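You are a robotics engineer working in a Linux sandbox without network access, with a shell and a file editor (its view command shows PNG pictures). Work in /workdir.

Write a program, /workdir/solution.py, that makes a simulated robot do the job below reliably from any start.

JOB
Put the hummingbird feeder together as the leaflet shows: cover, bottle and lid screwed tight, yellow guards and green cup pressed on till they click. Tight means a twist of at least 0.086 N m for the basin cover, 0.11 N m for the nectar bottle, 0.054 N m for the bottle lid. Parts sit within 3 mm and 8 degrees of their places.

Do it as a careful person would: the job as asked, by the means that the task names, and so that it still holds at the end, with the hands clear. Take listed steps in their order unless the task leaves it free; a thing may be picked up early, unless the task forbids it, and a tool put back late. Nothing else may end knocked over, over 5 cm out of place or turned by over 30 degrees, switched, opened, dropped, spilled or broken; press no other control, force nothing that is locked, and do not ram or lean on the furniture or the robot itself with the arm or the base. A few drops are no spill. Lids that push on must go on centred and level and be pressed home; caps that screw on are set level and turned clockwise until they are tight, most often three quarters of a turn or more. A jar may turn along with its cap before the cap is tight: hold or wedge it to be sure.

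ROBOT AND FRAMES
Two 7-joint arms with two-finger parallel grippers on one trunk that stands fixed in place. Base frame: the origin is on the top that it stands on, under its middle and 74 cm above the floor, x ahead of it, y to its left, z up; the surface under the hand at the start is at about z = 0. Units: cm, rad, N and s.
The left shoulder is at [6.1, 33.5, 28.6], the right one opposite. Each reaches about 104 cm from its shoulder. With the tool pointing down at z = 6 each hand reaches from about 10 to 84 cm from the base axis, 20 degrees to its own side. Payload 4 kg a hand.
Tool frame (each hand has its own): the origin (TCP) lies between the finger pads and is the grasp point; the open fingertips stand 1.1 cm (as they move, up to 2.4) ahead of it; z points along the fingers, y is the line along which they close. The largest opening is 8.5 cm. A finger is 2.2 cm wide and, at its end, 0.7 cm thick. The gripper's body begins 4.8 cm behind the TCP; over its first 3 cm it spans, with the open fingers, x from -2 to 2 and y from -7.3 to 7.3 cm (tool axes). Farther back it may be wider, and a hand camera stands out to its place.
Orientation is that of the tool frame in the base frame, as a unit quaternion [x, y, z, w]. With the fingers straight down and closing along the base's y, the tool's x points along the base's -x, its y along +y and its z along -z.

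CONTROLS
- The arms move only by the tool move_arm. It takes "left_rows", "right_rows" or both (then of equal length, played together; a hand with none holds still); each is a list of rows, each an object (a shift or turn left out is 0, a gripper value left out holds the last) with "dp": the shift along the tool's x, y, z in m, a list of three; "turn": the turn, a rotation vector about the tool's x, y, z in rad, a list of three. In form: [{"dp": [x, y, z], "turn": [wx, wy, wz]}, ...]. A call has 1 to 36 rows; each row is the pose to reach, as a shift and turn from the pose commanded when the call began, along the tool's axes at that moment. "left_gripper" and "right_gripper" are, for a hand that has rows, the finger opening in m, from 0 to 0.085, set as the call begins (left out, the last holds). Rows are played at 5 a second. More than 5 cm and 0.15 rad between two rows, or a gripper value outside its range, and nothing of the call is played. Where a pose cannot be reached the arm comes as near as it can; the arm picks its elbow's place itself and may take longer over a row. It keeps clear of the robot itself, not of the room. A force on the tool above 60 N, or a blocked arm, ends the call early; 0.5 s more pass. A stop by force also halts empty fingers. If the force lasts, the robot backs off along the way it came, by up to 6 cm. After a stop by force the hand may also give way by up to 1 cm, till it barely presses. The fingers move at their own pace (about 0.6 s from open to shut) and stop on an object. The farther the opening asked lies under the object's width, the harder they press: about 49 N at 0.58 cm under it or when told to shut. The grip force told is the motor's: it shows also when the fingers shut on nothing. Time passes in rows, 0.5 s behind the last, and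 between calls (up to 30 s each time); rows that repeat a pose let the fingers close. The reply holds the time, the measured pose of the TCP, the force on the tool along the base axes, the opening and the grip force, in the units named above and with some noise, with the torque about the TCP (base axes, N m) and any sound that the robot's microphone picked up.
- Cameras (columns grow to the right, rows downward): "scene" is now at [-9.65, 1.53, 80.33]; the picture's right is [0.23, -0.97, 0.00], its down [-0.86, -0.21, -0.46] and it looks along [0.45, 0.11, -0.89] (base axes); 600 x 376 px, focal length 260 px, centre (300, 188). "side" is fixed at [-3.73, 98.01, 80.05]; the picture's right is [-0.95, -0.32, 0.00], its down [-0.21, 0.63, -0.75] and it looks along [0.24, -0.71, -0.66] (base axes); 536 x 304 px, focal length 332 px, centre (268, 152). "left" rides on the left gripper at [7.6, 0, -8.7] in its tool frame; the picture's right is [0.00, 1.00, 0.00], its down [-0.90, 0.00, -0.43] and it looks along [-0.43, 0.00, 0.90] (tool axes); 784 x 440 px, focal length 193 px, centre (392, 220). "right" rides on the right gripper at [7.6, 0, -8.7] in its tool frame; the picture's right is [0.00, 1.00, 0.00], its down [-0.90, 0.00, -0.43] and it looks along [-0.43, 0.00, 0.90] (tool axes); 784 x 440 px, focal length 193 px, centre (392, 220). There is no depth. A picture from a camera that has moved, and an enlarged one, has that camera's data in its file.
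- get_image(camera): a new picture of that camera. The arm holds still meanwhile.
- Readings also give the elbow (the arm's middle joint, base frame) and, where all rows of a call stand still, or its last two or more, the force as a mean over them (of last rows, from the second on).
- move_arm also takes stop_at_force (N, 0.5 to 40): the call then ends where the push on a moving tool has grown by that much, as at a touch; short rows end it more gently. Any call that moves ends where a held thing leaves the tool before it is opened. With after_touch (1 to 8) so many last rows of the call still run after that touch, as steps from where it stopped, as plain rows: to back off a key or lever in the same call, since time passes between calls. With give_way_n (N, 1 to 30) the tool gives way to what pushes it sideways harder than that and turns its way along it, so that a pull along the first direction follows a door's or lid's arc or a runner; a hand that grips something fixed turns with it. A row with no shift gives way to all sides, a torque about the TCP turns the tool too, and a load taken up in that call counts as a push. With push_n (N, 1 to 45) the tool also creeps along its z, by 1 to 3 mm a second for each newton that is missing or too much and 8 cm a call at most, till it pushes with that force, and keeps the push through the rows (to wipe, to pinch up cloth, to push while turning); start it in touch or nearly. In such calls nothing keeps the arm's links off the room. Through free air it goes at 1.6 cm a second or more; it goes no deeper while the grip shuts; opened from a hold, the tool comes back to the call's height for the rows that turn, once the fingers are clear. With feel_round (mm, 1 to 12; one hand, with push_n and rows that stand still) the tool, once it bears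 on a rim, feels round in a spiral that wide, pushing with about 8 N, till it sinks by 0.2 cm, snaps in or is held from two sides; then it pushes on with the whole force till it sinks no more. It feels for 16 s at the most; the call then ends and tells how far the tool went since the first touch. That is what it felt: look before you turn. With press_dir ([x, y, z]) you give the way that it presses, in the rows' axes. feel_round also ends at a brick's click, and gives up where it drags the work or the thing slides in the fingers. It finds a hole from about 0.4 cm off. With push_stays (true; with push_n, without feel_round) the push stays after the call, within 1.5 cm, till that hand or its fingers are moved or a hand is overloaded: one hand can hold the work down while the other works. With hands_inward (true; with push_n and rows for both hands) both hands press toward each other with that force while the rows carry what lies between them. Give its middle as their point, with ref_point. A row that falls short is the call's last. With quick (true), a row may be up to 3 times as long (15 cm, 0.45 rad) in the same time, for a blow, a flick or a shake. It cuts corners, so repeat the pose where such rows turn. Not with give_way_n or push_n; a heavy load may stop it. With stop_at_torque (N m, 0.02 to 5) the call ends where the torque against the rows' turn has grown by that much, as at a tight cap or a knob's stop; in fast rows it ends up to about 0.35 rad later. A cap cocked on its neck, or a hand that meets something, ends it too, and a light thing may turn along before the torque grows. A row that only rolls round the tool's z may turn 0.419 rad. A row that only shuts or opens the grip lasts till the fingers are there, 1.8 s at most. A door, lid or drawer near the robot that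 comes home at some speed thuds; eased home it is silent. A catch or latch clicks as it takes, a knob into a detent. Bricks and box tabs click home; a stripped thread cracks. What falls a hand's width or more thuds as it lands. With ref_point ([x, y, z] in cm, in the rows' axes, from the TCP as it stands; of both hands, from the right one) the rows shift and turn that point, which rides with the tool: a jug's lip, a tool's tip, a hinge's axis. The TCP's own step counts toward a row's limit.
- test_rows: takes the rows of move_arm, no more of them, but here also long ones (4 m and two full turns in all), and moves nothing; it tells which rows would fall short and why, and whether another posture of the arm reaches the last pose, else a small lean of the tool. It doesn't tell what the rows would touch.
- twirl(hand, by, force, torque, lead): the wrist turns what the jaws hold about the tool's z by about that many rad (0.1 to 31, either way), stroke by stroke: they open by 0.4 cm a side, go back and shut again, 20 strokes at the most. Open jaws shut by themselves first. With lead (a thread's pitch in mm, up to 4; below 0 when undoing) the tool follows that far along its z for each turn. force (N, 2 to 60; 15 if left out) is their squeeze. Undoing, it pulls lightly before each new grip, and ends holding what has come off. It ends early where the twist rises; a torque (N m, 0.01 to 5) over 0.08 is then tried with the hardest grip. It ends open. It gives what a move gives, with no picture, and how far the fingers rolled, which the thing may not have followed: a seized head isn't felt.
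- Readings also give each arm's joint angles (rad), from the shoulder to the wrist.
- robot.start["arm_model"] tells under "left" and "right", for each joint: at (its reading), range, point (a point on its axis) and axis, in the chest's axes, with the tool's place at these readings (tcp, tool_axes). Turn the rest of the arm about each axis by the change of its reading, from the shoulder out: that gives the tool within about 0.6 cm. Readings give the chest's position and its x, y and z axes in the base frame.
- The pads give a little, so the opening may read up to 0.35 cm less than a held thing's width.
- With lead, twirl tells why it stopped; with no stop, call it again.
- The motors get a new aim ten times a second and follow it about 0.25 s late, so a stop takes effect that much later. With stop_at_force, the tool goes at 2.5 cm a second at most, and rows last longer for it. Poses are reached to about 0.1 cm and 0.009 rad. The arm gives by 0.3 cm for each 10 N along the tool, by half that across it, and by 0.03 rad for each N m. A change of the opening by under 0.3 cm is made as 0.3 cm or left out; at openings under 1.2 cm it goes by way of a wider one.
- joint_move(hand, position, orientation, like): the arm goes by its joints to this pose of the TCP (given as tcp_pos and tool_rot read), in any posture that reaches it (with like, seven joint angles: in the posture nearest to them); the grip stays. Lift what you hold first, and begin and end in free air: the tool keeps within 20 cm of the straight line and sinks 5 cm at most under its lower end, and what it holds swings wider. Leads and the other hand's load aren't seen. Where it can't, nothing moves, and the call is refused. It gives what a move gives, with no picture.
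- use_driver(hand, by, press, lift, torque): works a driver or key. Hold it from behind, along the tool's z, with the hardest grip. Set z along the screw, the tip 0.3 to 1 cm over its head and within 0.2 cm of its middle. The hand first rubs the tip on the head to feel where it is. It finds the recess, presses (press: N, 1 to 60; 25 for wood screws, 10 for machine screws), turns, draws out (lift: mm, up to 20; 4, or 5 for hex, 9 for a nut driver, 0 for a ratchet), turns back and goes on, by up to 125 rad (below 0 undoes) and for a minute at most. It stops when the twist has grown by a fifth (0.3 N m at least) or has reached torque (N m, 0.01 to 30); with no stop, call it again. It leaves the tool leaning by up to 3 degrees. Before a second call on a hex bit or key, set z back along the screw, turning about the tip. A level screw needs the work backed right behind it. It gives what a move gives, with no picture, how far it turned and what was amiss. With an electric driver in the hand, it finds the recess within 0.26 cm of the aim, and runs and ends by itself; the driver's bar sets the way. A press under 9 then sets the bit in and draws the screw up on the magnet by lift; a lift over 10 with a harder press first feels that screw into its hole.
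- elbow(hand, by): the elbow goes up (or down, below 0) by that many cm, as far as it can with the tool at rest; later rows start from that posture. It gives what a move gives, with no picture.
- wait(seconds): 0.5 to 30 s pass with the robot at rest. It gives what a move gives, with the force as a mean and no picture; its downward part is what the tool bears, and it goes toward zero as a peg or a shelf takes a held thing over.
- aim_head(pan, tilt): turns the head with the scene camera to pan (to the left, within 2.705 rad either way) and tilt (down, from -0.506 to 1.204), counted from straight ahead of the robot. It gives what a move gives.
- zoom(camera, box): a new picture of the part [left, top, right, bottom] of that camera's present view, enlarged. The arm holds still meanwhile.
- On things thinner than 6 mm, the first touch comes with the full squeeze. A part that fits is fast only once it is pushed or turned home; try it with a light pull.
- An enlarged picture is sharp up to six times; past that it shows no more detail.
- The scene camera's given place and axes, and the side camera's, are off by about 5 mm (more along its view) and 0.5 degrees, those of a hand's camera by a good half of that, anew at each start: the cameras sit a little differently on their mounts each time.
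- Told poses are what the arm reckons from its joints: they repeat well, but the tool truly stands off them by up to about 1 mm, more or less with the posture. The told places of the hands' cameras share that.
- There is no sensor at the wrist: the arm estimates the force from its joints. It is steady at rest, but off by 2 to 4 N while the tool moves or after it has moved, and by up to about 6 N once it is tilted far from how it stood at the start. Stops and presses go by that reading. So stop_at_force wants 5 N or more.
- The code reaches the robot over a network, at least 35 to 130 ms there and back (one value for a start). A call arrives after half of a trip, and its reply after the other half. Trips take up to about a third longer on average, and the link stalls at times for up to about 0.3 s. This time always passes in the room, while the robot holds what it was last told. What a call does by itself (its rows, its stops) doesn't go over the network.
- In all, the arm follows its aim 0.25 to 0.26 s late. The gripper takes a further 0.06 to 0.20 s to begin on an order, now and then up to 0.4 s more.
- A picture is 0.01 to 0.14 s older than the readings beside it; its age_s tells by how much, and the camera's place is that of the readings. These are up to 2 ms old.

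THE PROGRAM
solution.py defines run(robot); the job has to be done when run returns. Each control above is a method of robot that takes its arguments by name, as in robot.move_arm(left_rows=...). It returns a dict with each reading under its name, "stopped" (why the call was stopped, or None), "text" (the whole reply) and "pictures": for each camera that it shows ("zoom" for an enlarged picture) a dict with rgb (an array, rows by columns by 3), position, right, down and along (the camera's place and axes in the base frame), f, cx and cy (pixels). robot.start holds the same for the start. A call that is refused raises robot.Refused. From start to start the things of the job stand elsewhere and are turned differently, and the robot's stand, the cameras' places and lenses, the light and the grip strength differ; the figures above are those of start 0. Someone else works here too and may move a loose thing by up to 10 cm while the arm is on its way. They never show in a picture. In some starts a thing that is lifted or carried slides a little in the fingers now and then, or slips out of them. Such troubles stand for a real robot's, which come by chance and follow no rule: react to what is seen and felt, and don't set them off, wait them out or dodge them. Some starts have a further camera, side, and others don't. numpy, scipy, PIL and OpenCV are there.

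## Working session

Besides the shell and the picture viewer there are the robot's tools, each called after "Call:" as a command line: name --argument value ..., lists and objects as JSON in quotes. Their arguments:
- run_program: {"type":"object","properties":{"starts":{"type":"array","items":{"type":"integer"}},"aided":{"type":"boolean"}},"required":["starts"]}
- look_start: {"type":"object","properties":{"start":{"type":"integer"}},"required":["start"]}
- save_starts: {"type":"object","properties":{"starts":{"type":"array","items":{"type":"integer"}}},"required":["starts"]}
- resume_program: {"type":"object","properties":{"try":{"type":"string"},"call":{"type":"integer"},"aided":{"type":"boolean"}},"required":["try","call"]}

Start 0 reads:
t: 0.0
left_tcp_pos: [44.57, 11.32, 25.82]
left_tool_rot: [0.001, 1.0, 0.0, -0.001]
left_ft_force: [0.0, 0.0, 0.0]
left_torque: [0.0, 0.0, 0.0]
left_grip_width: 8.51
left_grasp_force: 0.1
left_joint angles: [0.134, 0.419, -0.548, 1.559, 0.225, 1.23, 2.423]
left_elbow: [22.68, 31.4, 67.21]
right_tcp_pos: [50.21, -41.26, 32.86]
right_tool_rot: [0.001, 1.0, 0.0, 0.001]
right_ft_force: [0.0, 0.0, 0.0]
right_torque: [0.0, 0.0, 0.0]
right_grip_width: 8.51
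right_grasp_force: 0.0
right_joint angles: [0.517, 0.487, 1.152, 1.407, -0.443, 1.525, -2.534]
right_elbow: [24.0, -23.79, 65.49]
chest position: [-0.0, -0.0, 28.58]
chest axes: [[1.0, -0.0004, 0.0], [0.0004, 1.0, 0.0], [0.0, 0.0, 1.0]]
head pan, tilt: [0.236, 1.093]
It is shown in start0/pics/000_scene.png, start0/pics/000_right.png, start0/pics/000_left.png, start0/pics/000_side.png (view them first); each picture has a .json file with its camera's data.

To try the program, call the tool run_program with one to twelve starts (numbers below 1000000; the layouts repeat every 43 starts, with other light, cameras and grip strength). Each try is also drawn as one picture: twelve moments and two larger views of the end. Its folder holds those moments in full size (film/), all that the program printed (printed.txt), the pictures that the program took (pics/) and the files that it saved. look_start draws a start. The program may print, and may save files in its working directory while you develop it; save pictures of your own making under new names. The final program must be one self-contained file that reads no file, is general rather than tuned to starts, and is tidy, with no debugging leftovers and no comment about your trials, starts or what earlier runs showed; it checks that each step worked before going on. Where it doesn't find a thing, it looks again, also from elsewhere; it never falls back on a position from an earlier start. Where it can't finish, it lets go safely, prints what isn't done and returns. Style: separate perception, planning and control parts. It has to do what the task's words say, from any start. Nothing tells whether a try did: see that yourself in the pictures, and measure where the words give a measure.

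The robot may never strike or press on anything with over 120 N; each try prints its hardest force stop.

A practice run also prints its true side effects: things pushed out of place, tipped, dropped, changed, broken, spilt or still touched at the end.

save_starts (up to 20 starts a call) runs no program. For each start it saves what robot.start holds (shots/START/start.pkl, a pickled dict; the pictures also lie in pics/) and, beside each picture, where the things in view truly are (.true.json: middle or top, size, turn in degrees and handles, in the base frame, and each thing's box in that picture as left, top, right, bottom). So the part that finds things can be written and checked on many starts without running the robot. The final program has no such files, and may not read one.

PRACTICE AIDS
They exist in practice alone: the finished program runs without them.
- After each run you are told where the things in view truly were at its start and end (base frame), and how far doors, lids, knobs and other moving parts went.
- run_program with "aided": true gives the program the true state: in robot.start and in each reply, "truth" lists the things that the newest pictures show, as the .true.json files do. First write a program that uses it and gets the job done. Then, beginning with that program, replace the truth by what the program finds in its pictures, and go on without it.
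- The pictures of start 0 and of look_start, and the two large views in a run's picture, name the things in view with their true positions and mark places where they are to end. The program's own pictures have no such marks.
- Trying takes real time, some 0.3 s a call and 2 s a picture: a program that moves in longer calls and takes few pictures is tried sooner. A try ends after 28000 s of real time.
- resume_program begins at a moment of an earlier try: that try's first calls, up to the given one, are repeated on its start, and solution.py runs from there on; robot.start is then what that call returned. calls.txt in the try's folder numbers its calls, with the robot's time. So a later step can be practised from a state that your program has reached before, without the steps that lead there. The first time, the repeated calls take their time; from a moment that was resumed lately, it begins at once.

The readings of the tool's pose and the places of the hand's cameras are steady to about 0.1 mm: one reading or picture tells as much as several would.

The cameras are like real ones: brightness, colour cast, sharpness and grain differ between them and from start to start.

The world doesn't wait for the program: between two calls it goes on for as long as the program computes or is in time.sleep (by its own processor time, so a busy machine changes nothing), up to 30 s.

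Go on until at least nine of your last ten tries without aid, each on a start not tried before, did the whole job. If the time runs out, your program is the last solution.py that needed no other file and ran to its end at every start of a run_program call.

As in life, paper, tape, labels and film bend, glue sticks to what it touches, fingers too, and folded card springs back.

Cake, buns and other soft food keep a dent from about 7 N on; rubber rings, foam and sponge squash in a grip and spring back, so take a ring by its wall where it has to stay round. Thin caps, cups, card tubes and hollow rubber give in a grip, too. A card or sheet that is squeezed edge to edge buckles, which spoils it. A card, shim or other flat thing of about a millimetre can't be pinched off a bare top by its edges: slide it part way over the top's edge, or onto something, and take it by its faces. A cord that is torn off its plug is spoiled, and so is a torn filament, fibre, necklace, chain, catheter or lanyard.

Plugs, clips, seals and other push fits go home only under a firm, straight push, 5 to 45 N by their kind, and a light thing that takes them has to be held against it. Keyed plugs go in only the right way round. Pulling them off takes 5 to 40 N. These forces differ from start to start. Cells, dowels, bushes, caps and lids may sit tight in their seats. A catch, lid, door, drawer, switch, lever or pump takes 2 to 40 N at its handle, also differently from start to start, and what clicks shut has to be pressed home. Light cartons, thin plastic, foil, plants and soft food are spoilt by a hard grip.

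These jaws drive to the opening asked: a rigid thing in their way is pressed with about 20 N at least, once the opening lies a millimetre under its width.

```bash
cd /workdir; ls -laR . | head -50; cat start0/pics/*.json; nproc; free -g; python3 -c "import numpy, scipy, cv2, PIL; print(numpy.__version__, scipy.__version__, cv2.__version__, PIL.__version__)"
```

```text
.:
total 16
drwxr-xr-x  4 agent agent 4096 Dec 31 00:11 .
drwxr-xr-x 22 root  root  4096 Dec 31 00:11 ..
drwxr-xr-x  2 agent agent 4096 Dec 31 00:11 pics
drwxr-xr-x  3 agent agent 4096 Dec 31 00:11 start0

./pics:
total 8
drwxr-xr-x 2 agent agent 4096 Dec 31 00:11 .
drwxr-xr-x 4 agent agent 4096 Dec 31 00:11 ..

./start0:
total 12
drwxr-xr-x 3 agent agent 4096 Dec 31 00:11 .
drwxr-xr-x 4 agent agent 4096 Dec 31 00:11 ..
drwxr-xr-x 2 agent agent 4096 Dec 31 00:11 pics

./start0/pics:
total 1676
drwxr-xr-x 2 agent agent   4096 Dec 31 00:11 .
drwxr-xr-x 3 agent agent   4096 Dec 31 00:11 ..
-rw-r--r-- 1 agent agent    192 Jan  1  1970 000_left.json
-rw-r--r-- 1 agent agent 527573 Jan  1  1970 000_left.png
-rw-r--r-- 1 agent agent    191 Jan  1  1970 000_right.json
-rw-r--r-- 1 agent agent 509797 Jan  1  1970 000_right.png
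-rw-r--r-- 1 agent agent    194 Jan  1  1970 000_scene.json
-rw-r--r-- 1 agent agent 374176 Jan  1  1970 000_scene.png
-rw-r--r-- 1 agent agent    193 Jan  1  1970 000_side.json
-rw-r--r-- 1 agent agent 274001 Jan  1  1970 000_side.png
{"position": [36.85, 11.4, 34.48], "right": [0.0005, 1.0, 0.0001], "down": [0.9034, -0.0005, 0.4287], "along": [0.4287, -0.0002, -0.9035], "f": 193.0, "cx": 392.0, "cy": 220.0, "age_s": 0.052}{"position": [42.62, -41.2, 41.49], "right": [0.0004, 1.0, 0.0001], "down": [0.9019, -0.0005, 0.432], "along": [0.432, -0.0001, -0.9019], "f": 193.0, "cx": 392.0, "cy": 220.0, "age_s": 0.033}{"position": [-9.65, 1.53, 80.33], "right": [0.2335, -0.9724, 0.0], "down": [-0.8633, -0.2073, -0.4602], "along": [0.4475, 0.1075, -0.8878], "f": 259.6, "cx": 300.0, "cy": 188.0, "age_s": 0.022}{"position": [-3.73, 98.01, 80.05], "right": [-0.9474, -0.32, 0.0], "down": [-0.212, 0.6274, -0.7493], "along": [0.2398, -0.7099, -0.6623], "f": 331.8, "cx": 268.0, "cy": 152.0, "age_s": 0.091}2
               total        used        free      shared  buff/cache   available
Mem:               3           0           3           0           0           3
Swap:              0           0           0
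2.3.5 1.16.1 4.12.0 12.3.0
```

View /workdir/start0/pics/000_scene.png

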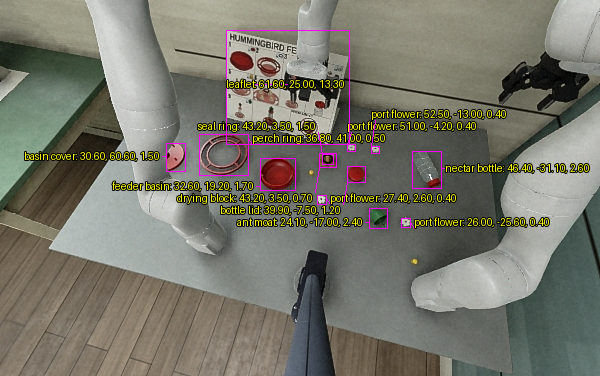

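View /workdir/start0/pics/000_right.png

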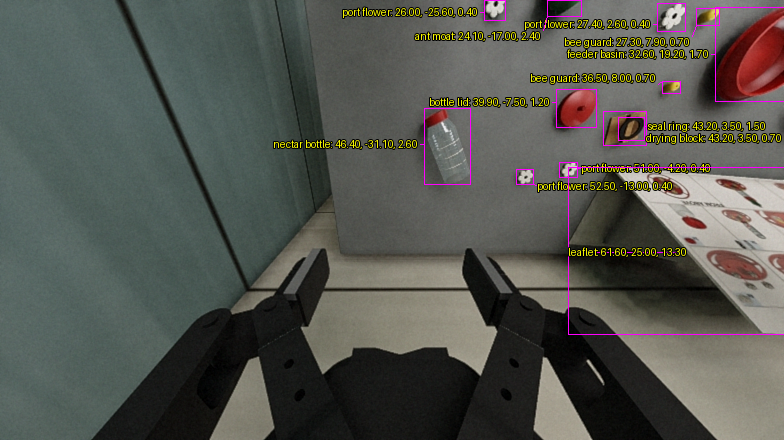

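View /workdir/start0/pics/000_left.png

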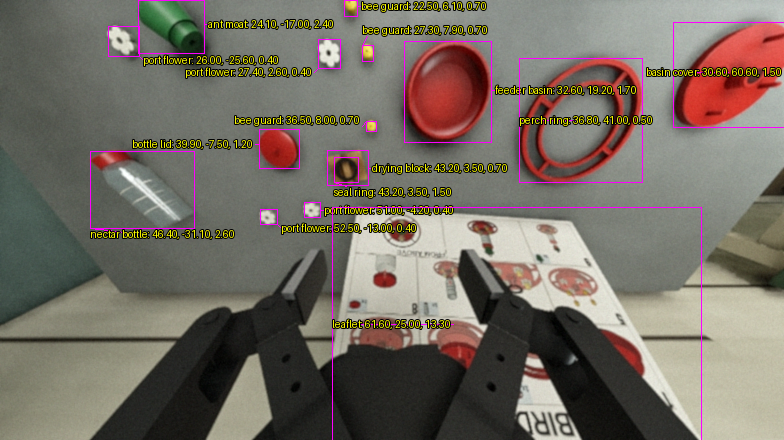

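View /workdir/start0/pics/000_side.png

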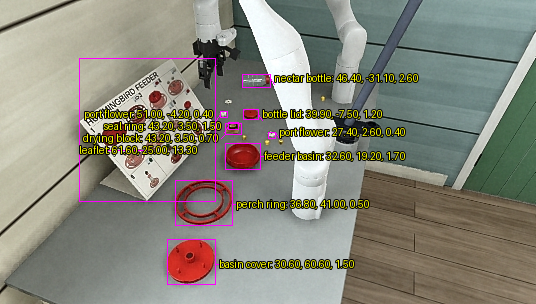

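Call:
save_starts --starts '[0,1,2,3,4,5,6,7,8,9,10,11,12,13,14,15,16,17,18,19]'

```text
shots/0: start.pkl, pics/000_scene.true.json, pics/000_right.true.json, pics/000_left.true.json, pics/000_side.true.json
shots/1: start.pkl, pics/000_scene.true.json, pics/000_right.true.json, pics/000_left.true.json, pics/000_side.true.json
shots/2: start.pkl, pics/000_scene.true.json, pics/000_right.true.json, pics/000_left.true.json, pics/000_side.true.json
shots/3: start.pkl, pics/000_scene.true.json, pics/000_right.true.json, pics/000_left.true.json, pics/000_side.true.json
shots/4: start.pkl, pics/000_scene.true.json, pics/000_right.true.json, pics/000_left.true.json, pics/000_side.true.json
shots/5: start.pkl, pics/000_scene.true.json, pics/000_right.true.json, pics/000_left.true.json, pics/000_side.true.json
shots/6: start.pkl, pics/000_scene.true.json, pics/000_right.true.json, pics/000_left.true.json, pics/000_side.true.json
shots/7: start.pkl, pics/000_scene.true.json, pics/000_right.true.json, pics/000_left.true.json, pics/000_side.true.json
shots/8: start.pkl, pics/000_scene.true.json, pics/000_right.true.json, pics/000_left.true.json, pics/000_side.true.json
shots/9: start.pkl, pics/000_scene.true.json, pics/000_right.true.json, pics/000_left.true.json, pics/000_side.true.json
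shots/10: start.pkl, pics/000_scene.true.json, pics/000_right.true.json, pics/000_left.true.json, pics/000_side.true.json
shots/11: start.pkl, pics/000_scene.true.json, pics/000_right.true.json, pics/000_left.true.json, pics/000_side.true.json
shots/12: start.pkl, pics/000_scene.true.json, pics/000_right.true.json, pics/000_left.true.json, pics/000_side.true.json
shots/13: start.pkl, pics/000_scene.true.json, pics/000_right.true.json, pics/000_left.true.json, pics/000_side.true.json
shots/14: start.pkl, pics/000_scene.true.json, pics/000_right.true.json, pics/000_left.true.json, pics/000_side.true.json
shots/15: start.pkl, pics/000_scene.true.json, pics/000_right.true.json, pics/000_left.true.json, pics/000_side.true.json
shots/16: start.pkl, pics/000_scene.true.json, pics/000_right.true.json, pics/000_left.true.json, pics/000_side.true.json
shots/17: start.pkl, pics/000_scene.true.json, pics/000_right.true.json, pics/000_left.true.json, pics/000_side.true.json
shots/18: start.pkl, pics/000_scene.true.json, pics/000_right.true.json, pics/000_left.true.json, pics/000_side.true.json
shots/19: start.pkl, pics/000_scene.true.json, pics/000_right.true.json, pics/000_left.true.json, pics/000_side.true.json
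```

```bash
cd /workdir; ls shots shots/0 shots/0/pics; cat shots/0/pics/*scene*.true.json; python3 -c "
import pickle
d=pickle.load(open('shots/0/start.pkl','rb'))
for k,v in d.items():
    if k!='pictures': print(k, ':', v)
for k,v in d['pictures'].items(): print(k, {a:(b if a!='rgb' else b.shape) for a,b in v.items()})
"; pip list 2>/dev/null
```

```text
shots:
0
1
10
11
12
13
14
15
16
17
18
19
2
3
4
5
6
7
8
9

shots/0:
pics
start.pkl

shots/0/pics:
000_left.json
000_left.png
000_left.true.json
000_right.json
000_right.png
000_right.true.json
000_scene.json
000_scene.png
000_scene.true.json
000_side.json
000_side.png
000_side.true.json
{"time_s": 0.0, "things": [{"name": "feeder basin", "centre": [32.6, 19.2, 1.7], "size": [12.4, 12.4, 3.4], "yaw": -111.0, "tilt": 0, "foot_top_z": [0.0, 3.4], "box": [260, 158, 295, 190]}, {"name": "perch ring", "centre": [36.8, 41.0, 0.5], "size": [17.4, 17.4, 1.0], "yaw": 106.0, "tilt": 0, "foot_top_z": [0.0, 1.0], "box": [199, 134, 248, 175]}, {"name": "port flower", "centre": [51.0, -4.2, 0.4], "size": [3.0, 2.7, 0.8], "yaw": 167.0, "tilt": 0, "foot_top_z": [0.0, 0.8], "box": [347, 144, 355, 151]}, {"name": "port flower", "centre": [26.0, -25.6, 0.4], "size": [3.0, 2.7, 0.8], "yaw": -123.0, "tilt": 0, "foot_top_z": [0.0, 0.8], "box": [401, 218, 410, 227]}, {"name": "port flower", "centre": [52.5, -13.0, 0.4], "size": [3.0, 2.7, 0.8], "yaw": -135.0, "tilt": 0, "foot_top_z": [0.0, 0.8], "box": [371, 146, 379, 153]}, {"name": "port flower", "centre": [27.4, 2.6, 0.4], "size": [3.0, 2.7, 0.8], "yaw": 2.0, "tilt": 0, "foot_top_z": [0.0, 0.8], "box": [317, 195, 326, 204]}, {"name": "seal ring", "centre": [43.2, 3.5, 1.5], "size": [4.0, 4.0, 0.4], "yaw": -79.0, "tilt": 0, "foot_top_z": [1.3, 1.7], "box": [322, 154, 333, 164]}, {"name":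 "basin cover", "centre": [30.6, 60.6, 1.5], "size": [12.3, 12.3, 2.9], "yaw": 168.0, "tilt": 0, "foot_top_z": [0.0, 2.9], "box": [166, 143, 185, 171]}, {"name": "bee guard", "centre": [36.5, 8.0, 0.7], "size": [1.5, 1.5, 1.4], "yaw": 98.0, "tilt": 0, "foot_top_z": [0.0, 1.4]}, {"name": "bee guard", "centre": [22.5, 6.1, 0.7], "size": [1.5, 1.5, 1.4], "yaw": -76.0, "tilt": 0, "foot_top_z": [0.0, 1.4]}, {"name": "bee guard", "centre": [27.3, 7.9, 0.7], "size": [1.5, 1.5, 1.4], "yaw": 96.0, "tilt": 0, "foot_top_z": [0.0, 1.4]}, {"name": "nectar bottle", "centre": [46.4, -31.1, 2.6], "size": [5.2, 5.2, 12.5], "yaw": 13.0, "tilt": 90, "foot_top_z": [0.0, 5.2], "box": [412, 151, 441, 188]}, {"name": "bottle lid", "centre": [39.9, -7.5, 1.2], "size": [6.0, 6.0, 2.4], "yaw": -120.0, "tilt": 0, "foot_top_z": [0.0, 2.4], "box": [347, 166, 365, 182]}, {"name": "ant moat", "centre": [24.1, -17.0, 2.4], "size": [5.0, 5.0, 6.6], "yaw": 40.0, "tilt": 81, "foot_top_z": [-0.6, 5.4], "box": [369, 208, 387, 228]}, {"name": "drying block", "centre": [43.2, 3.5, 0.7], "size": [6.0, 5.0, 1.3], "yaw": -79.0, "tilt": 0, "foot_top_z": [0.0, 1.3], "box": [319, 153, 336, 167]}, {"name": "leaflet", "centre": [61.6, 25.0, 13.3], "size": [42.0, 19.3, 26.5], "yaw": -94.0, "tilt": 0, "foot_top_z": [0.0, 26.5], "box": [226, 30, 349, 144]}]}stopped : None
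text : t: 0.0
left_tcp_pos: [44.57, 11.32, 25.82]
left_tool_rot: [0.001, 1.0, 0.0, -0.001]
left_ft_force: [0.0, 0.0, 0.0]
left_torque: [0.0, 0.0, 0.0]
left_grip_width: 8.51
left_grasp_force: 0.1
left_joint angles: [0.134, 0.419, -0.548, 1.559, 0.225, 1.23, 2.423]
left_elbow: [22.68, 31.4, 67.21]
right_tcp_pos: [50.21, -41.26, 32.86]
right_tool_rot: [0.001, 1.0, 0.0, 0.001]
right_ft_force: [0.0, 0.0, 0.0]
right_torque: [0.0, 0.0, 0.0]
right_grip_width: 8.51
right_grasp_force: 0.0
right_joint angles: [0.517, 0.487, 1.152, 1.407, -0.443, 1.525, -2.534]
right_elbow: [24.0, -23.79, 65.49]
chest position: [-0.0, -0.0, 28.58]
chest axes: [[1.0, -0.0004, 0.0], [0.0004, 1.0, 0.0], [0.0, 0.0, 1.0]]
head pan, tilt: [0.236, 1.093]
t : 0.0
left_tcp_pos : [44.57, 11.32, 25.82]
left_tool_rot : [0.001, 1.0, 0.0, -0.001]
left_ft_force : [0.0, 0.0, 0.0]
left_torque : [0.0, 0.0, 0.0]
left_grip_width : 8.51
left_grasp_force : 0.1
left_joint angles : [0.134, 0.419, -0.548, 1.559, 0.225, 1.23, 2.423]
left_elbow : [22.68, 31.4, 67.21]
right_tcp_pos : [50.21, -41.26, 32.86]
right_tool_rot : [0.001, 1.0, 0.0, 0.001]
right_ft_force : [0.0, 0.0, 0.0]
right_torque : [0.0, 0.0, 0.0]
right_grip_width : 8.51
right_grasp_force : 0.0
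right_joint angles : [0.517, 0.487, 1.152, 1.407, -0.443, 1.525, -2.534]
right_elbow : [24.0, -23.79, 65.49]
chest position : [-0.0, -0.0, 28.58]
chest axes : [[1.0, -0.0004, 0.0], [0.0004, 1.0, 0.0], [0.0, 0.0, 1.0]]
head pan, tilt : [0.236, 1.093]
arm_model : {'left': {'at': [0.13439, 0.41818, -0.54751, 1.55788, 0.22532, 1.23046, 2.42322], 'range': [[-3.05433, 3.05433], [-2.19911, 2.19911], [-3.05433, 3.05433], [0.03491, 2.53073], [-3.05433, 3.05433], [-2.04204, 2.04204], [-3.05433, 3.05433]], 'point': [[6.0, 33.0, -12.83], [6.07, 33.53, 0.0], [14.63, 33.02, 19.23], [22.72, 31.38, 38.59], [37.12, 17.93, 31.74], [44.61, 11.34, 28.19], [44.57, 11.33, 11.45]], 'axis': [[0.0, 0.0, -1.0], [0.1339, 0.991, 0.0], [0.4025, -0.0544, 0.9138], [0.5858, 0.7824, -0.2114], [0.7086, -0.6211, -0.3349], [0.6589, 0.7522, -0.0009], [-0.0015, 0.0002, -1.0]], 'slides': [False, False, False, False, False, False, False], 'tcp': [44.55, 11.33, -2.76], 'tool_axes': [[-1.0, 0.001, 0.0015], [0.001, 1.0, 0.0002], [-0.0015, 0.0002, -1.0]]}, 'right': {'at': [0.51609, 0.48782, 1.15139, 1.40691, -0.44419, 1.52524, -2.53369], 'range': [[-3.05433, 3.05433], [-2.19911, 2.19911], [-3.05433, 3.05433], [0.03491, 2.53073], [-3.05433, 3.05433], [-2.04204, 2.04204], [-3.05433, 3.05433]], 'point': [[6.0, -33.0, -12.83], [6.27, -33.47, 0.0], [15.16, -29.16, 18.59], [24.05, -23.81, 36.9], [41.46, -35.23, 35.7], [50.15, -41.27, 35.24], [50.19, -41.25, 18.49]], 'axis': [[0.0, 0.0, 1.0], [-0.4934, 0.8698, 0.0], [-0.4077, -0.2313, -0.8834], [0.5009, 0.7523, -0.4281], [-0.8198, 0.571, 0.0442], [0.5716, 0.8205, 0.0014], [-0.0019, -0.0003, 1.0]], 'slides': [False, False, False, False, False, False, False], 'tcp': [50.22, -41.24, 4.29], 'tool_axes': [[-1.0, 0.0005, -0.0019], [0.0005, 1.0, 0.0003], [0.0019, 0.0003, -1.0]]}}
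scene {'position': array([-9.65,  1.53, 80.33]), 'right': array([ 0.2335, -0.9724,  0.    ]), 'down': array([-0.8633, -0.2073, -0.4602]), 'along': array([ 0.4475,  0.1075, -0.8878]), 'f': 259.6, 'cx': 300.0, 'cy': 188.0, 'age_s': 0.022, 'rgb': (376, 600, 3)}
right {'position': array([ 42.62, -41.2 ,  41.49]), 'right': array([4.e-04, 1.e+00, 1.e-04]), 'down': array([ 9.019e-01, -5.000e-04,  4.320e-01]), 'along': array([ 4.320e-01, -1.000e-04, -9.019e-01]), 'f': 193.0, 'cx': 392.0, 'cy': 220.0, 'age_s': 0.033, 'rgb': (440, 784, 3)}
left {'position': array([36.85, 11.4 , 34.48]), 'right': array([5.e-04, 1.e+00, 1.e-04]), 'down': array([ 9.034e-01, -5.000e-04,  4.287e-01]), 'along': array([ 4.287e-01, -2.000e-04, -9.035e-01]), 'f': 193.0, 'cx': 392.0, 'cy': 220.0, 'age_s': 0.052, 'rgb': (440, 784, 3)}
side {'position': array([-3.73, 98.01, 80.05]), 'right': array([-0.9474, -0.32  ,  0.    ]), 'down': array([-0.212 ,  0.6274, -0.7493]), 'along': array([ 0.2398, -0.7099, -0.6623]), 'f': 331.8, 'cx': 268.0, 'cy': 152.0, 'age_s': 0.091, 'rgb': (304, 536, 3)}
```

Call:
save_starts --starts '[20,21,22,23,24,25,26,27,28,29,30,31,32,33,34,35,36,37,38,39]'

```text
shots/20: start.pkl, pics/000_scene.true.json, pics/000_right.true.json, pics/000_left.true.json, pics/000_side.true.json
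shots/21: start.pkl, pics/000_scene.true.json, pics/000_right.true.json, pics/000_left.true.json, pics/000_side.true.json
shots/22: start.pkl, pics/000_scene.true.json, pics/000_right.true.json, pics/000_left.true.json, pics/000_side.true.json
shots/23: start.pkl, pics/000_scene.true.json, pics/000_right.true.json, pics/000_left.true.json, pics/000_side.true.json
shots/24: start.pkl, pics/000_scene.true.json, pics/000_right.true.json, pics/000_left.true.json, pics/000_side.true.json
shots/25: start.pkl, pics/000_scene.true.json, pics/000_right.true.json, pics/000_left.true.json, pics/000_side.true.json
shots/26: start.pkl, pics/000_scene.true.json, pics/000_right.true.json, pics/000_left.true.json, pics/000_side.true.json
shots/27: start.pkl, pics/000_scene.true.json, pics/000_right.true.json, pics/000_left.true.json, pics/000_side.true.json
shots/28: start.pkl, pics/000_scene.true.json, pics/000_right.true.json, pics/000_left.true.json, pics/000_side.true.json
shots/29: start.pkl, pics/000_scene.true.json, pics/000_right.true.json, pics/000_left.true.json, pics/000_side.true.json
shots/30: start.pkl, pics/000_scene.true.json, pics/000_right.true.json, pics/000_left.true.json, pics/000_side.true.json
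shots/31: start.pkl, pics/000_scene.true.json, pics/000_right.true.json, pics/000_left.true.json, pics/000_side.true.json
shots/32: start.pkl, pics/000_scene.true.json, pics/000_right.true.json, pics/000_left.true.json, pics/000_side.true.json
shots/33: start.pkl, pics/000_scene.true.json, pics/000_right.true.json, pics/000_left.true.json, pics/000_side.true.json
shots/34: start.pkl, pics/000_scene.true.json, pics/000_right.true.json, pics/000_left.true.json, pics/000_side.true.json
shots/35: start.pkl, pics/000_scene.true.json, pics/000_right.true.json, pics/000_left.true.json, pics/000_side.true.json
shots/36: start.pkl, pics/000_scene.true.json, pics/000_right.true.json, pics/000_left.true.json, pics/000_side.true.json
shots/37: start.pkl, pics/000_scene.true.json, pics/000_right.true.json, pics/000_left.true.json, pics/000_side.true.json
shots/38: start.pkl, pics/000_scene.true.json, pics/000_right.true.json, pics/000_left.true.json, pics/000_side.true.json
shots/39: start.pkl, pics/000_scene.true.json, pics/000_right.true.json, pics/000_left.true.json, pics/000_side.true.json
```

Call:
save_starts --starts '[40,41,42]'

```text
shots/40: start.pkl, pics/000_scene.true.json, pics/000_right.true.json, pics/000_left.true.json, pics/000_side.true.json
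shots/41: start.pkl, pics/000_scene.true.json, pics/000_right.true.json, pics/000_left.true.json, pics/000_side.true.json
shots/42: start.pkl, pics/000_scene.true.json, pics/000_right.true.json, pics/000_left.true.json, pics/000_side.true.json
```

```bash
cd /workdir; mkdir -p dev view; cat > dev/montage.py <<'EOF'
import sys, cv2, numpy as np
def montage(files, cols, out, scale=1.0, labels=None):
    ims=[cv2.imread(f) if isinstance(f,str) else f for f in files]
    ims=[cv2.resize(i,None,fx=scale,fy=scale,interpolation=cv2.INTER_AREA if scale<1 else cv2.INTER_CUBIC) for i in ims]
    h=max(i.shape[0] for i in ims); w=max(i.shape[1] for i in ims)
    rows=(len(ims)+cols-1)//cols
    M=np.zeros((rows*h,cols*w,3),np.uint8)
    for k,i in enumerate(ims):
        r,c=divmod(k,cols); M[r*h:r*h+i.shape[0],c*w:c*w+i.shape[1]]=i
        lab = labels[k] if labels else (files[k].split('/')[-1] if isinstance(files[k],str) else str(k))
        cv2.putText(M,str(lab),(c*w+3,r*h+14),cv2.FONT_HERSHEY_SIMPLEX,0.5,(0,255,255),1)
    cv2.imwrite(out,M)
if __name__=='__main__':
    montage(sys.argv[4:],int(sys.argv[2]),sys.argv[1],float(sys.argv[3]))
EOF
python3 -c "
import sys; sys.path.insert(0,'dev')
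from montage import *
montage([f'shots/{i}/pics/000_scene.png' for i in range(12)],3,'view/m.png',1.0,labels=list(range(12)))
"
```

```text
(no output)
```

View /workdir/view/m.png

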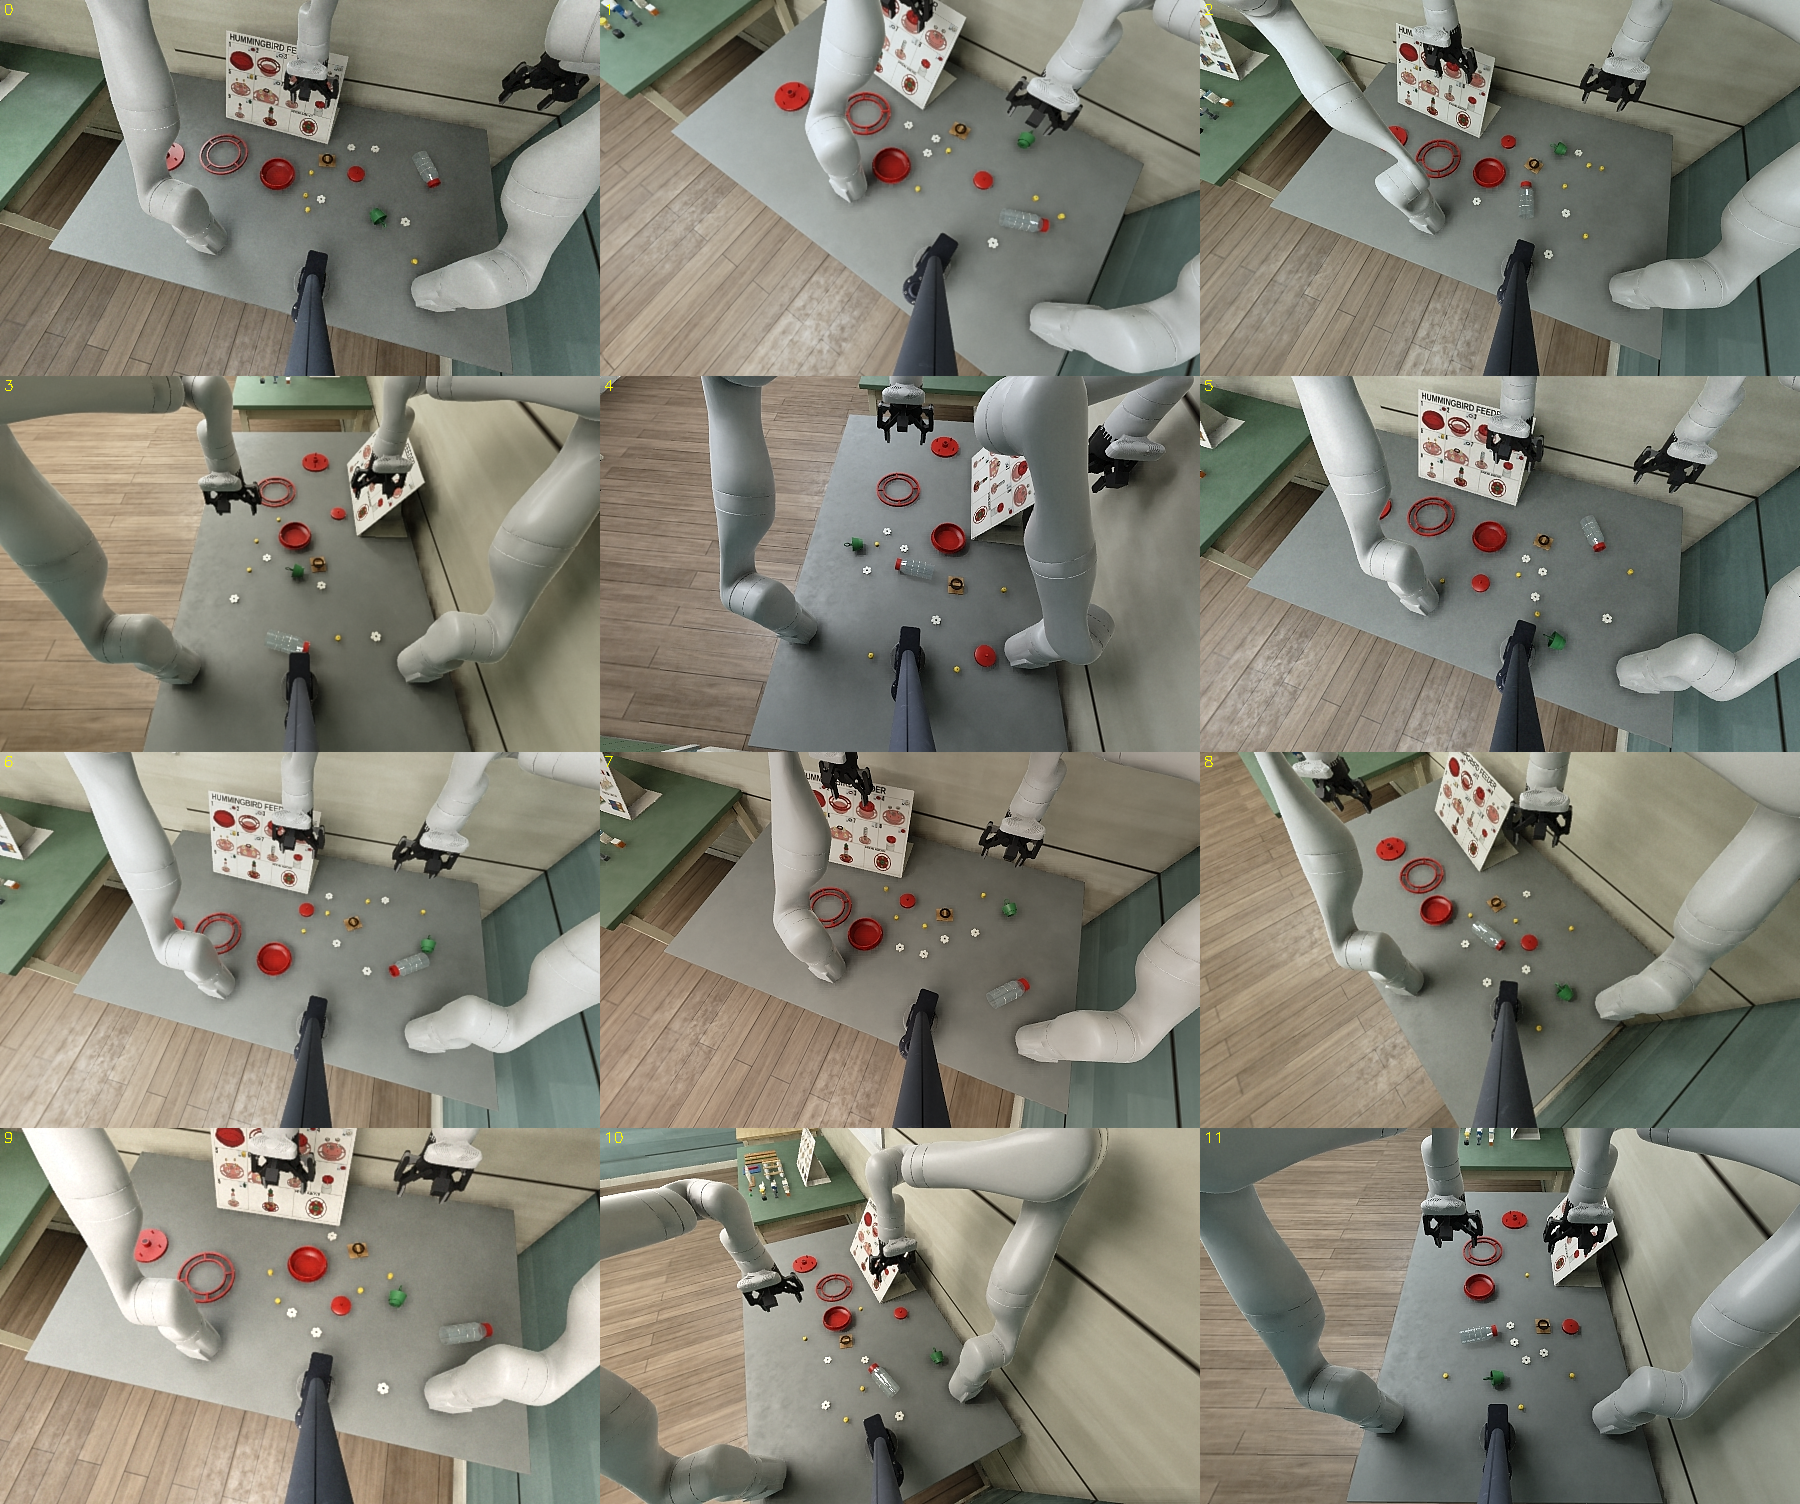

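```bash
cd /workdir; cat > dev/layouts.py <<'EOF'
import json,glob,pickle,numpy as np,cv2,sys
sys.path.insert(0,'dev')
from montage import montage
def truth(s):
    things=[]
    for f in glob.glob(f'shots/{s}/pics/*.true.json'):
        for t in json.load(open(f))['things']:
            if not any(u['name']==t['name'] and np.allclose(u['centre'],t['centre'],atol=0.2) for u in things): things.append(t)
    return things
if __name__=='__main__':
    ims=[]
    col={'feeder basin':(0,0,255),'perch ring':(0,0,160),'basin cover':(80,80,255),'port flower':(255,255,255),'bee guard':(0,255,255),'seal ring':(0,0,0),'nectar bottle':(255,200,100),'bottle lid':(200,0,255),'ant moat':(0,200,0),'drying block':(50,120,180),'leaflet':(220,220,220)}
    S=2.2
    for s in range(43):
        im=np.full((260,330,3),90,np.uint8)
        P=lambda x,y:(int(165-y*S),int(235-x*S))
        for t in truth(s):
            c=t['centre']; 
            if t['name']=='leaflet':
                a=np.radians(t['yaw']); u=np.array([np.cos(a),np.sin(a)]); v=np.array([-u[1],u[0]])
                pts=[np.array(c[:2])+i*u*t['size'][0]/2+j*v*t['size'][1]/2 for i,j in((1,1),(1,-1),(-1,-1),(-1,1))]
                cv2.polylines(im,[np.array([P(*p) for p in pts])],True,col['leaflet'],1)
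            else:
                r=t['size'][0]/2 if t['name']!='nectar bottle' else 6
                cv2.circle(im,P(*c[:2]),max(2,int(r*S)),col.get(t['name'],(255,0,255)),-1 if t['name'] not in('perch ring','nectar bottle') else 2)
        for y in (33,0,-33): cv2.circle(im,P(6 if y else 0,y),int(5*S),(160,160,160),1)
        ims.append(im)
        print(s,len(truth(s)),[ (t['name'],t['centre'],t['tilt']) for t in truth(s) if t['name'] in('feeder basin','basin cover','perch ring')], sorted(set(t['name'] for t in truth(s))-set(col)))
    montage(ims,6,'view/m.png',1.0,labels=list(range(43)))
EOF
python3 dev/layouts.py
cat > solution.py <<'EOF'
def run(robot):
    r = robot.move_arm(left_rows=[{"dp":[0.0,0,-0.03*i]} for i in range(1,6)])
    r = robot.move_arm(left_rows=[{"dp":[0.02*i,-0.04*i,0]} for i in range(1,7)])
    print(r["text"])
    r = robot.aim_head(pan=0.3, tilt=0.85)
    r = robot.get_image(camera="scene")
    import numpy as np
    p = r["pictures"]["scene"]
    d = np.array([61.6,25,13.3])-p["position"]
    u = p["cx"]+p["f"]*d@p["right"]/(d@p["along"]); v = p["cy"]+p["f"]*d@p["down"]/(d@p["along"])
    u=int(u);v=int(v)
    r = robot.zoom(camera="scene", box=[u-80,v-65,u+80,v+65])
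    print(r["text"], r["pictures"]["zoom"]["rgb"].shape)
    for dx in (-35,35):
        for dy in (-30,0,30):
            r = robot.zoom(camera="scene", box=[u+dx-45,v+dy-28,u+dx+45,v+dy+28])
    print(r["text"], {k:(v if k!='rgb' else v.shape) for k,v in r["pictures"]["zoom"].items()})
EOF
```

```text
0 16 [('feeder basin', [32.6, 19.2, 1.7], 0), ('perch ring', [36.8, 41.0, 0.5], 0), ('basin cover', [30.6, 60.6, 1.5], 0)] []
1 16 [('feeder basin', [18.5, 26.9, 1.7], 0), ('perch ring', [30.0, 46.5, 0.5], 0), ('basin cover', [20.5, 72.0, 1.5], 0)] []
2 16 [('feeder basin', [29.6, 20.5, 1.7], 0), ('perch ring', [29.7, 42.0, 0.5], 0), ('basin cover', [31.8, 64.1, 1.5], 0)] []
3 16 [('feeder basin', [51.8, 1.4, 1.7], 0), ('perch ring', [76.6, 10.1, 0.5], 0), ('basin cover', [95.7, -7.9, 1.5], 0)] []
4 15 [('feeder basin', [42.3, -10.8, 1.7], 0), ('perch ring', [64.6, 9.7, 0.5], 0), ('basin cover', [91.3, -8.4, 1.5], 0)] []
5 16 [('feeder basin', [34.4, 21.0, 1.7], 0), ('perch ring', [36.4, 45.2, 0.5], 0), ('basin cover', [32.9, 67.2, 1.5], 0)] []
6 16 [('feeder basin', [18.8, 18.0, 1.7], 0), ('perch ring', [23.9, 41.8, 0.5], 0), ('basin cover', [19.9, 60.7, 1.5], 0)] []
7 16 [('feeder basin', [20.9, 27.0, 1.7], 0), ('perch ring', [26.8, 45.1, 0.5], 0), ('basin cover', [32.5, 64.2, 1.5], 0)] []
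8 16 [('feeder basin', [33.2, 29.6, 1.7], 0), ('perch ring', [49.4, 39.8, 0.5], 0), ('basin cover', [61.4, 56.2, 1.5], 0)] []
9 16 [('feeder basin', [36.2, 9.5, 1.7], 0), ('perch ring', [26.3, 39.3, 0.5], 0), ('basin cover', [33.3, 61.2, 1.5], 0)] []
10 16 [('feeder basin', [52.5, 0.7, 1.7], 0), ('perch ring', [72.2, -2.4, 0.5], 0), ('basin cover', [94.4, 7.7, 1.5], 0)] []
11 16 [('feeder basin', [54.0, 7.8, 1.7], 0), ('perch ring', [75.5, 7.5, 0.5], 0), ('basin cover', [96.7, -7.2, 1.5], 0)] []
12 16 [('feeder basin', [14.7, 22.0, 1.7], 0), ('perch ring', [47.0, 27.7, 0.5], 0), ('basin cover', [64.8, 45.0, 1.5], 0)] []
13 16 [('feeder basin', [25.3, 25.9, 1.7], 0), ('perch ring', [29.6, 48.4, 0.5], 0), ('basin cover', [37.7, 70.8, 1.5], 0)] []
14 16 [('feeder basin', [31.0, 29.8, 1.7], 0), ('perch ring', [57.6, 37.3, 0.5], 0), ('basin cover', [71.3, 54.7, 1.5], 0)] []
15 16 [('feeder basin', [19.2, 18.8, 1.7], 0), ('perch ring', [38.5, 30.8, 0.5], 0), ('basin cover', [36.3, 57.0, 1.5], 0)] []
16 15 [('feeder basin', [27.0, 20.9, 1.7], 0), ('perch ring', [39.4, 52.8, 0.5], 0), ('basin cover', [30.2, 74.6, 1.5], 0)] []
17 15 [('feeder basin', [44.9, 2.6, 1.7], 0), ('perch ring', [65.4, -0.8, 0.5], 0), ('basin cover', [95.8, 6.5, 1.5], 0)] []
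18 16 [('feeder basin', [30.5, 20.8, 1.7], 0), ('perch ring', [29.5, 44.6, 0.5], 0), ('basin cover', [27.5, 65.9, 1.5], 0)] []
19 16 [('feeder basin', [51.3, -2.8, 1.7], 0), ('perch ring', [72.5, 6.9, 0.5], 0), ('basin cover', [101.0, 7.5, 1.5], 0)] []
20 16 [('feeder basin', [18.1, 13.7, 1.7], 0), ('perch ring', [24.7, 34.9, 0.5], 0), ('basin cover', [7.6, 57.6, 1.5], 0)] []
21 16 [('feeder basin', [34.4, 32.8, 1.7], 0), ('perch ring', [29.2, 53.5, 0.5], 0), ('basin cover', [33.3, 75.4, 1.5], 0)] []
22 16 [('feeder basin', [67.7, 15.3, 1.7], 0), ('perch ring', [69.9, -5.8, 0.5], 0), ('basin cover', [94.0, 0.9, 1.5], 0)] []
23 16 [('feeder basin', [55.4, 5.3, 1.7], 0), ('perch ring', [77.1, 1.2, 0.5], 0), ('basin cover', [99.4, 0.5, 1.5], 0)] []
24 16 [('feeder basin', [36.4, 7.4, 1.7], 0), ('perch ring', [51.4, 21.6, 0.5], 0), ('basin cover', [43.1, 47.6, 1.5], 0)] []
25 16 [('feeder basin', [36.0, 23.4, 1.7], 0), ('perch ring', [44.0, 43.6, 0.5], 0), ('basin cover', [69.8, 62.4, 1.5], 0)] []
26 16 [('feeder basin', [52.7, 0.4, 1.7], 0), ('perch ring', [75.7, 4.2, 0.5], 0), ('basin cover', [98.1, 5.2, 1.5], 0)] []
27 16 [('feeder basin', [53.7, 0.4, 1.7], 0), ('perch ring', [74.7, 2.1, 0.5], 0), ('basin cover', [96.3, 5.3, 1.5], 0)] []
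28 16 [('feeder basin', [13.2, 16.0, 1.7], 0), ('perch ring', [34.6, 34.7, 0.5], 0), ('basin cover', [30.4, 59.5, 1.5], 0)] []
29 16 [('feeder basin', [40.8, 12.8, 1.7], 0), ('perch ring', [20.6, 22.5, 0.5], 0), ('basin cover', [22.2, 58.4, 1.5], 0)] []
30 16 [('feeder basin', [22.3, 14.4, 1.7], 0), ('perch ring', [27.9, 36.1, 0.5], 0), ('basin cover', [8.2, 59.5, 1.5], 0)] []
31 16 [('feeder basin', [49.8, 6.1, 1.7], 0), ('perch ring', [75.6, -2.4, 0.5], 0), ('basin cover', [94.6, -11.4, 1.5], 0)] []
32 16 [('feeder basin', [13.8, 16.4, 1.7], 0), ('perch ring', [34.4, 34.4, 0.5], 0), ('basin cover', [26.0, 68.1, 1.5], 0)] []
33 16 [('feeder basin', [17.7, 16.5, 1.7], 0), ('perch ring', [37.8, 49.3, 0.5], 0), ('basin cover', [16.3, 57.2, 1.5], 0)] []
34 16 [('feeder basin', [40.6, 51.3, 1.7], 0), ('perch ring', [55.7, 30.6, 0.5], 0), ('basin cover', [65.7, 58.2, 1.5], 0)] []
35 16 [('feeder basin', [28.3, 18.2, 1.7], 0), ('perch ring', [21.9, 39.8, 0.5], 0), ('basin cover', [27.5, 64.8, 1.5], 0)] []
36 16 [('feeder basin', [26.2, 24.1, 1.7], 0), ('perch ring', [28.1, 43.1, 0.5], 0), ('basin cover', [24.7, 68.4, 1.5], 0)] []
37 15 [('feeder basin', [52.3, 12.2, 1.7], 0), ('perch ring', [71.4, 9.2, 0.5], 0), ('basin cover', [100.8, 8.3, 1.5], 0)] []
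38 16 [('feeder basin', [43.8, 10.8, 1.7], 0), ('perch ring', [55.6, -8.1, 0.5], 0), ('basin cover', [85.4, -5.5, 1.5], 0)] []
39 16 [('feeder basin', [33.2, 18.3, 1.7], 0), ('perch ring', [24.9, 36.5, 0.5], 0), ('basin cover', [34.5, 66.6, 1.5], 0)] []
40 16 [('feeder basin', [49.6, -10.4, 1.7], 0), ('perch ring', [67.3, 9.6, 0.5], 0), ('basin cover', [95.1, -5.7, 1.5], 0)] []
41 16 [('feeder basin', [60.2, -8.0, 1.7], 0), ('perch ring', [70.5, 21.0, 0.5], 0), ('basin cover', [91.4, -5.4, 1.5], 0)] []
42 16 [('feeder basin', [49.8, 2.8, 1.7], 0), ('perch ring', [71.6, 3.6, 0.5], 0), ('basin cover', [92.1, 7.6, 1.5], 0)] []
```

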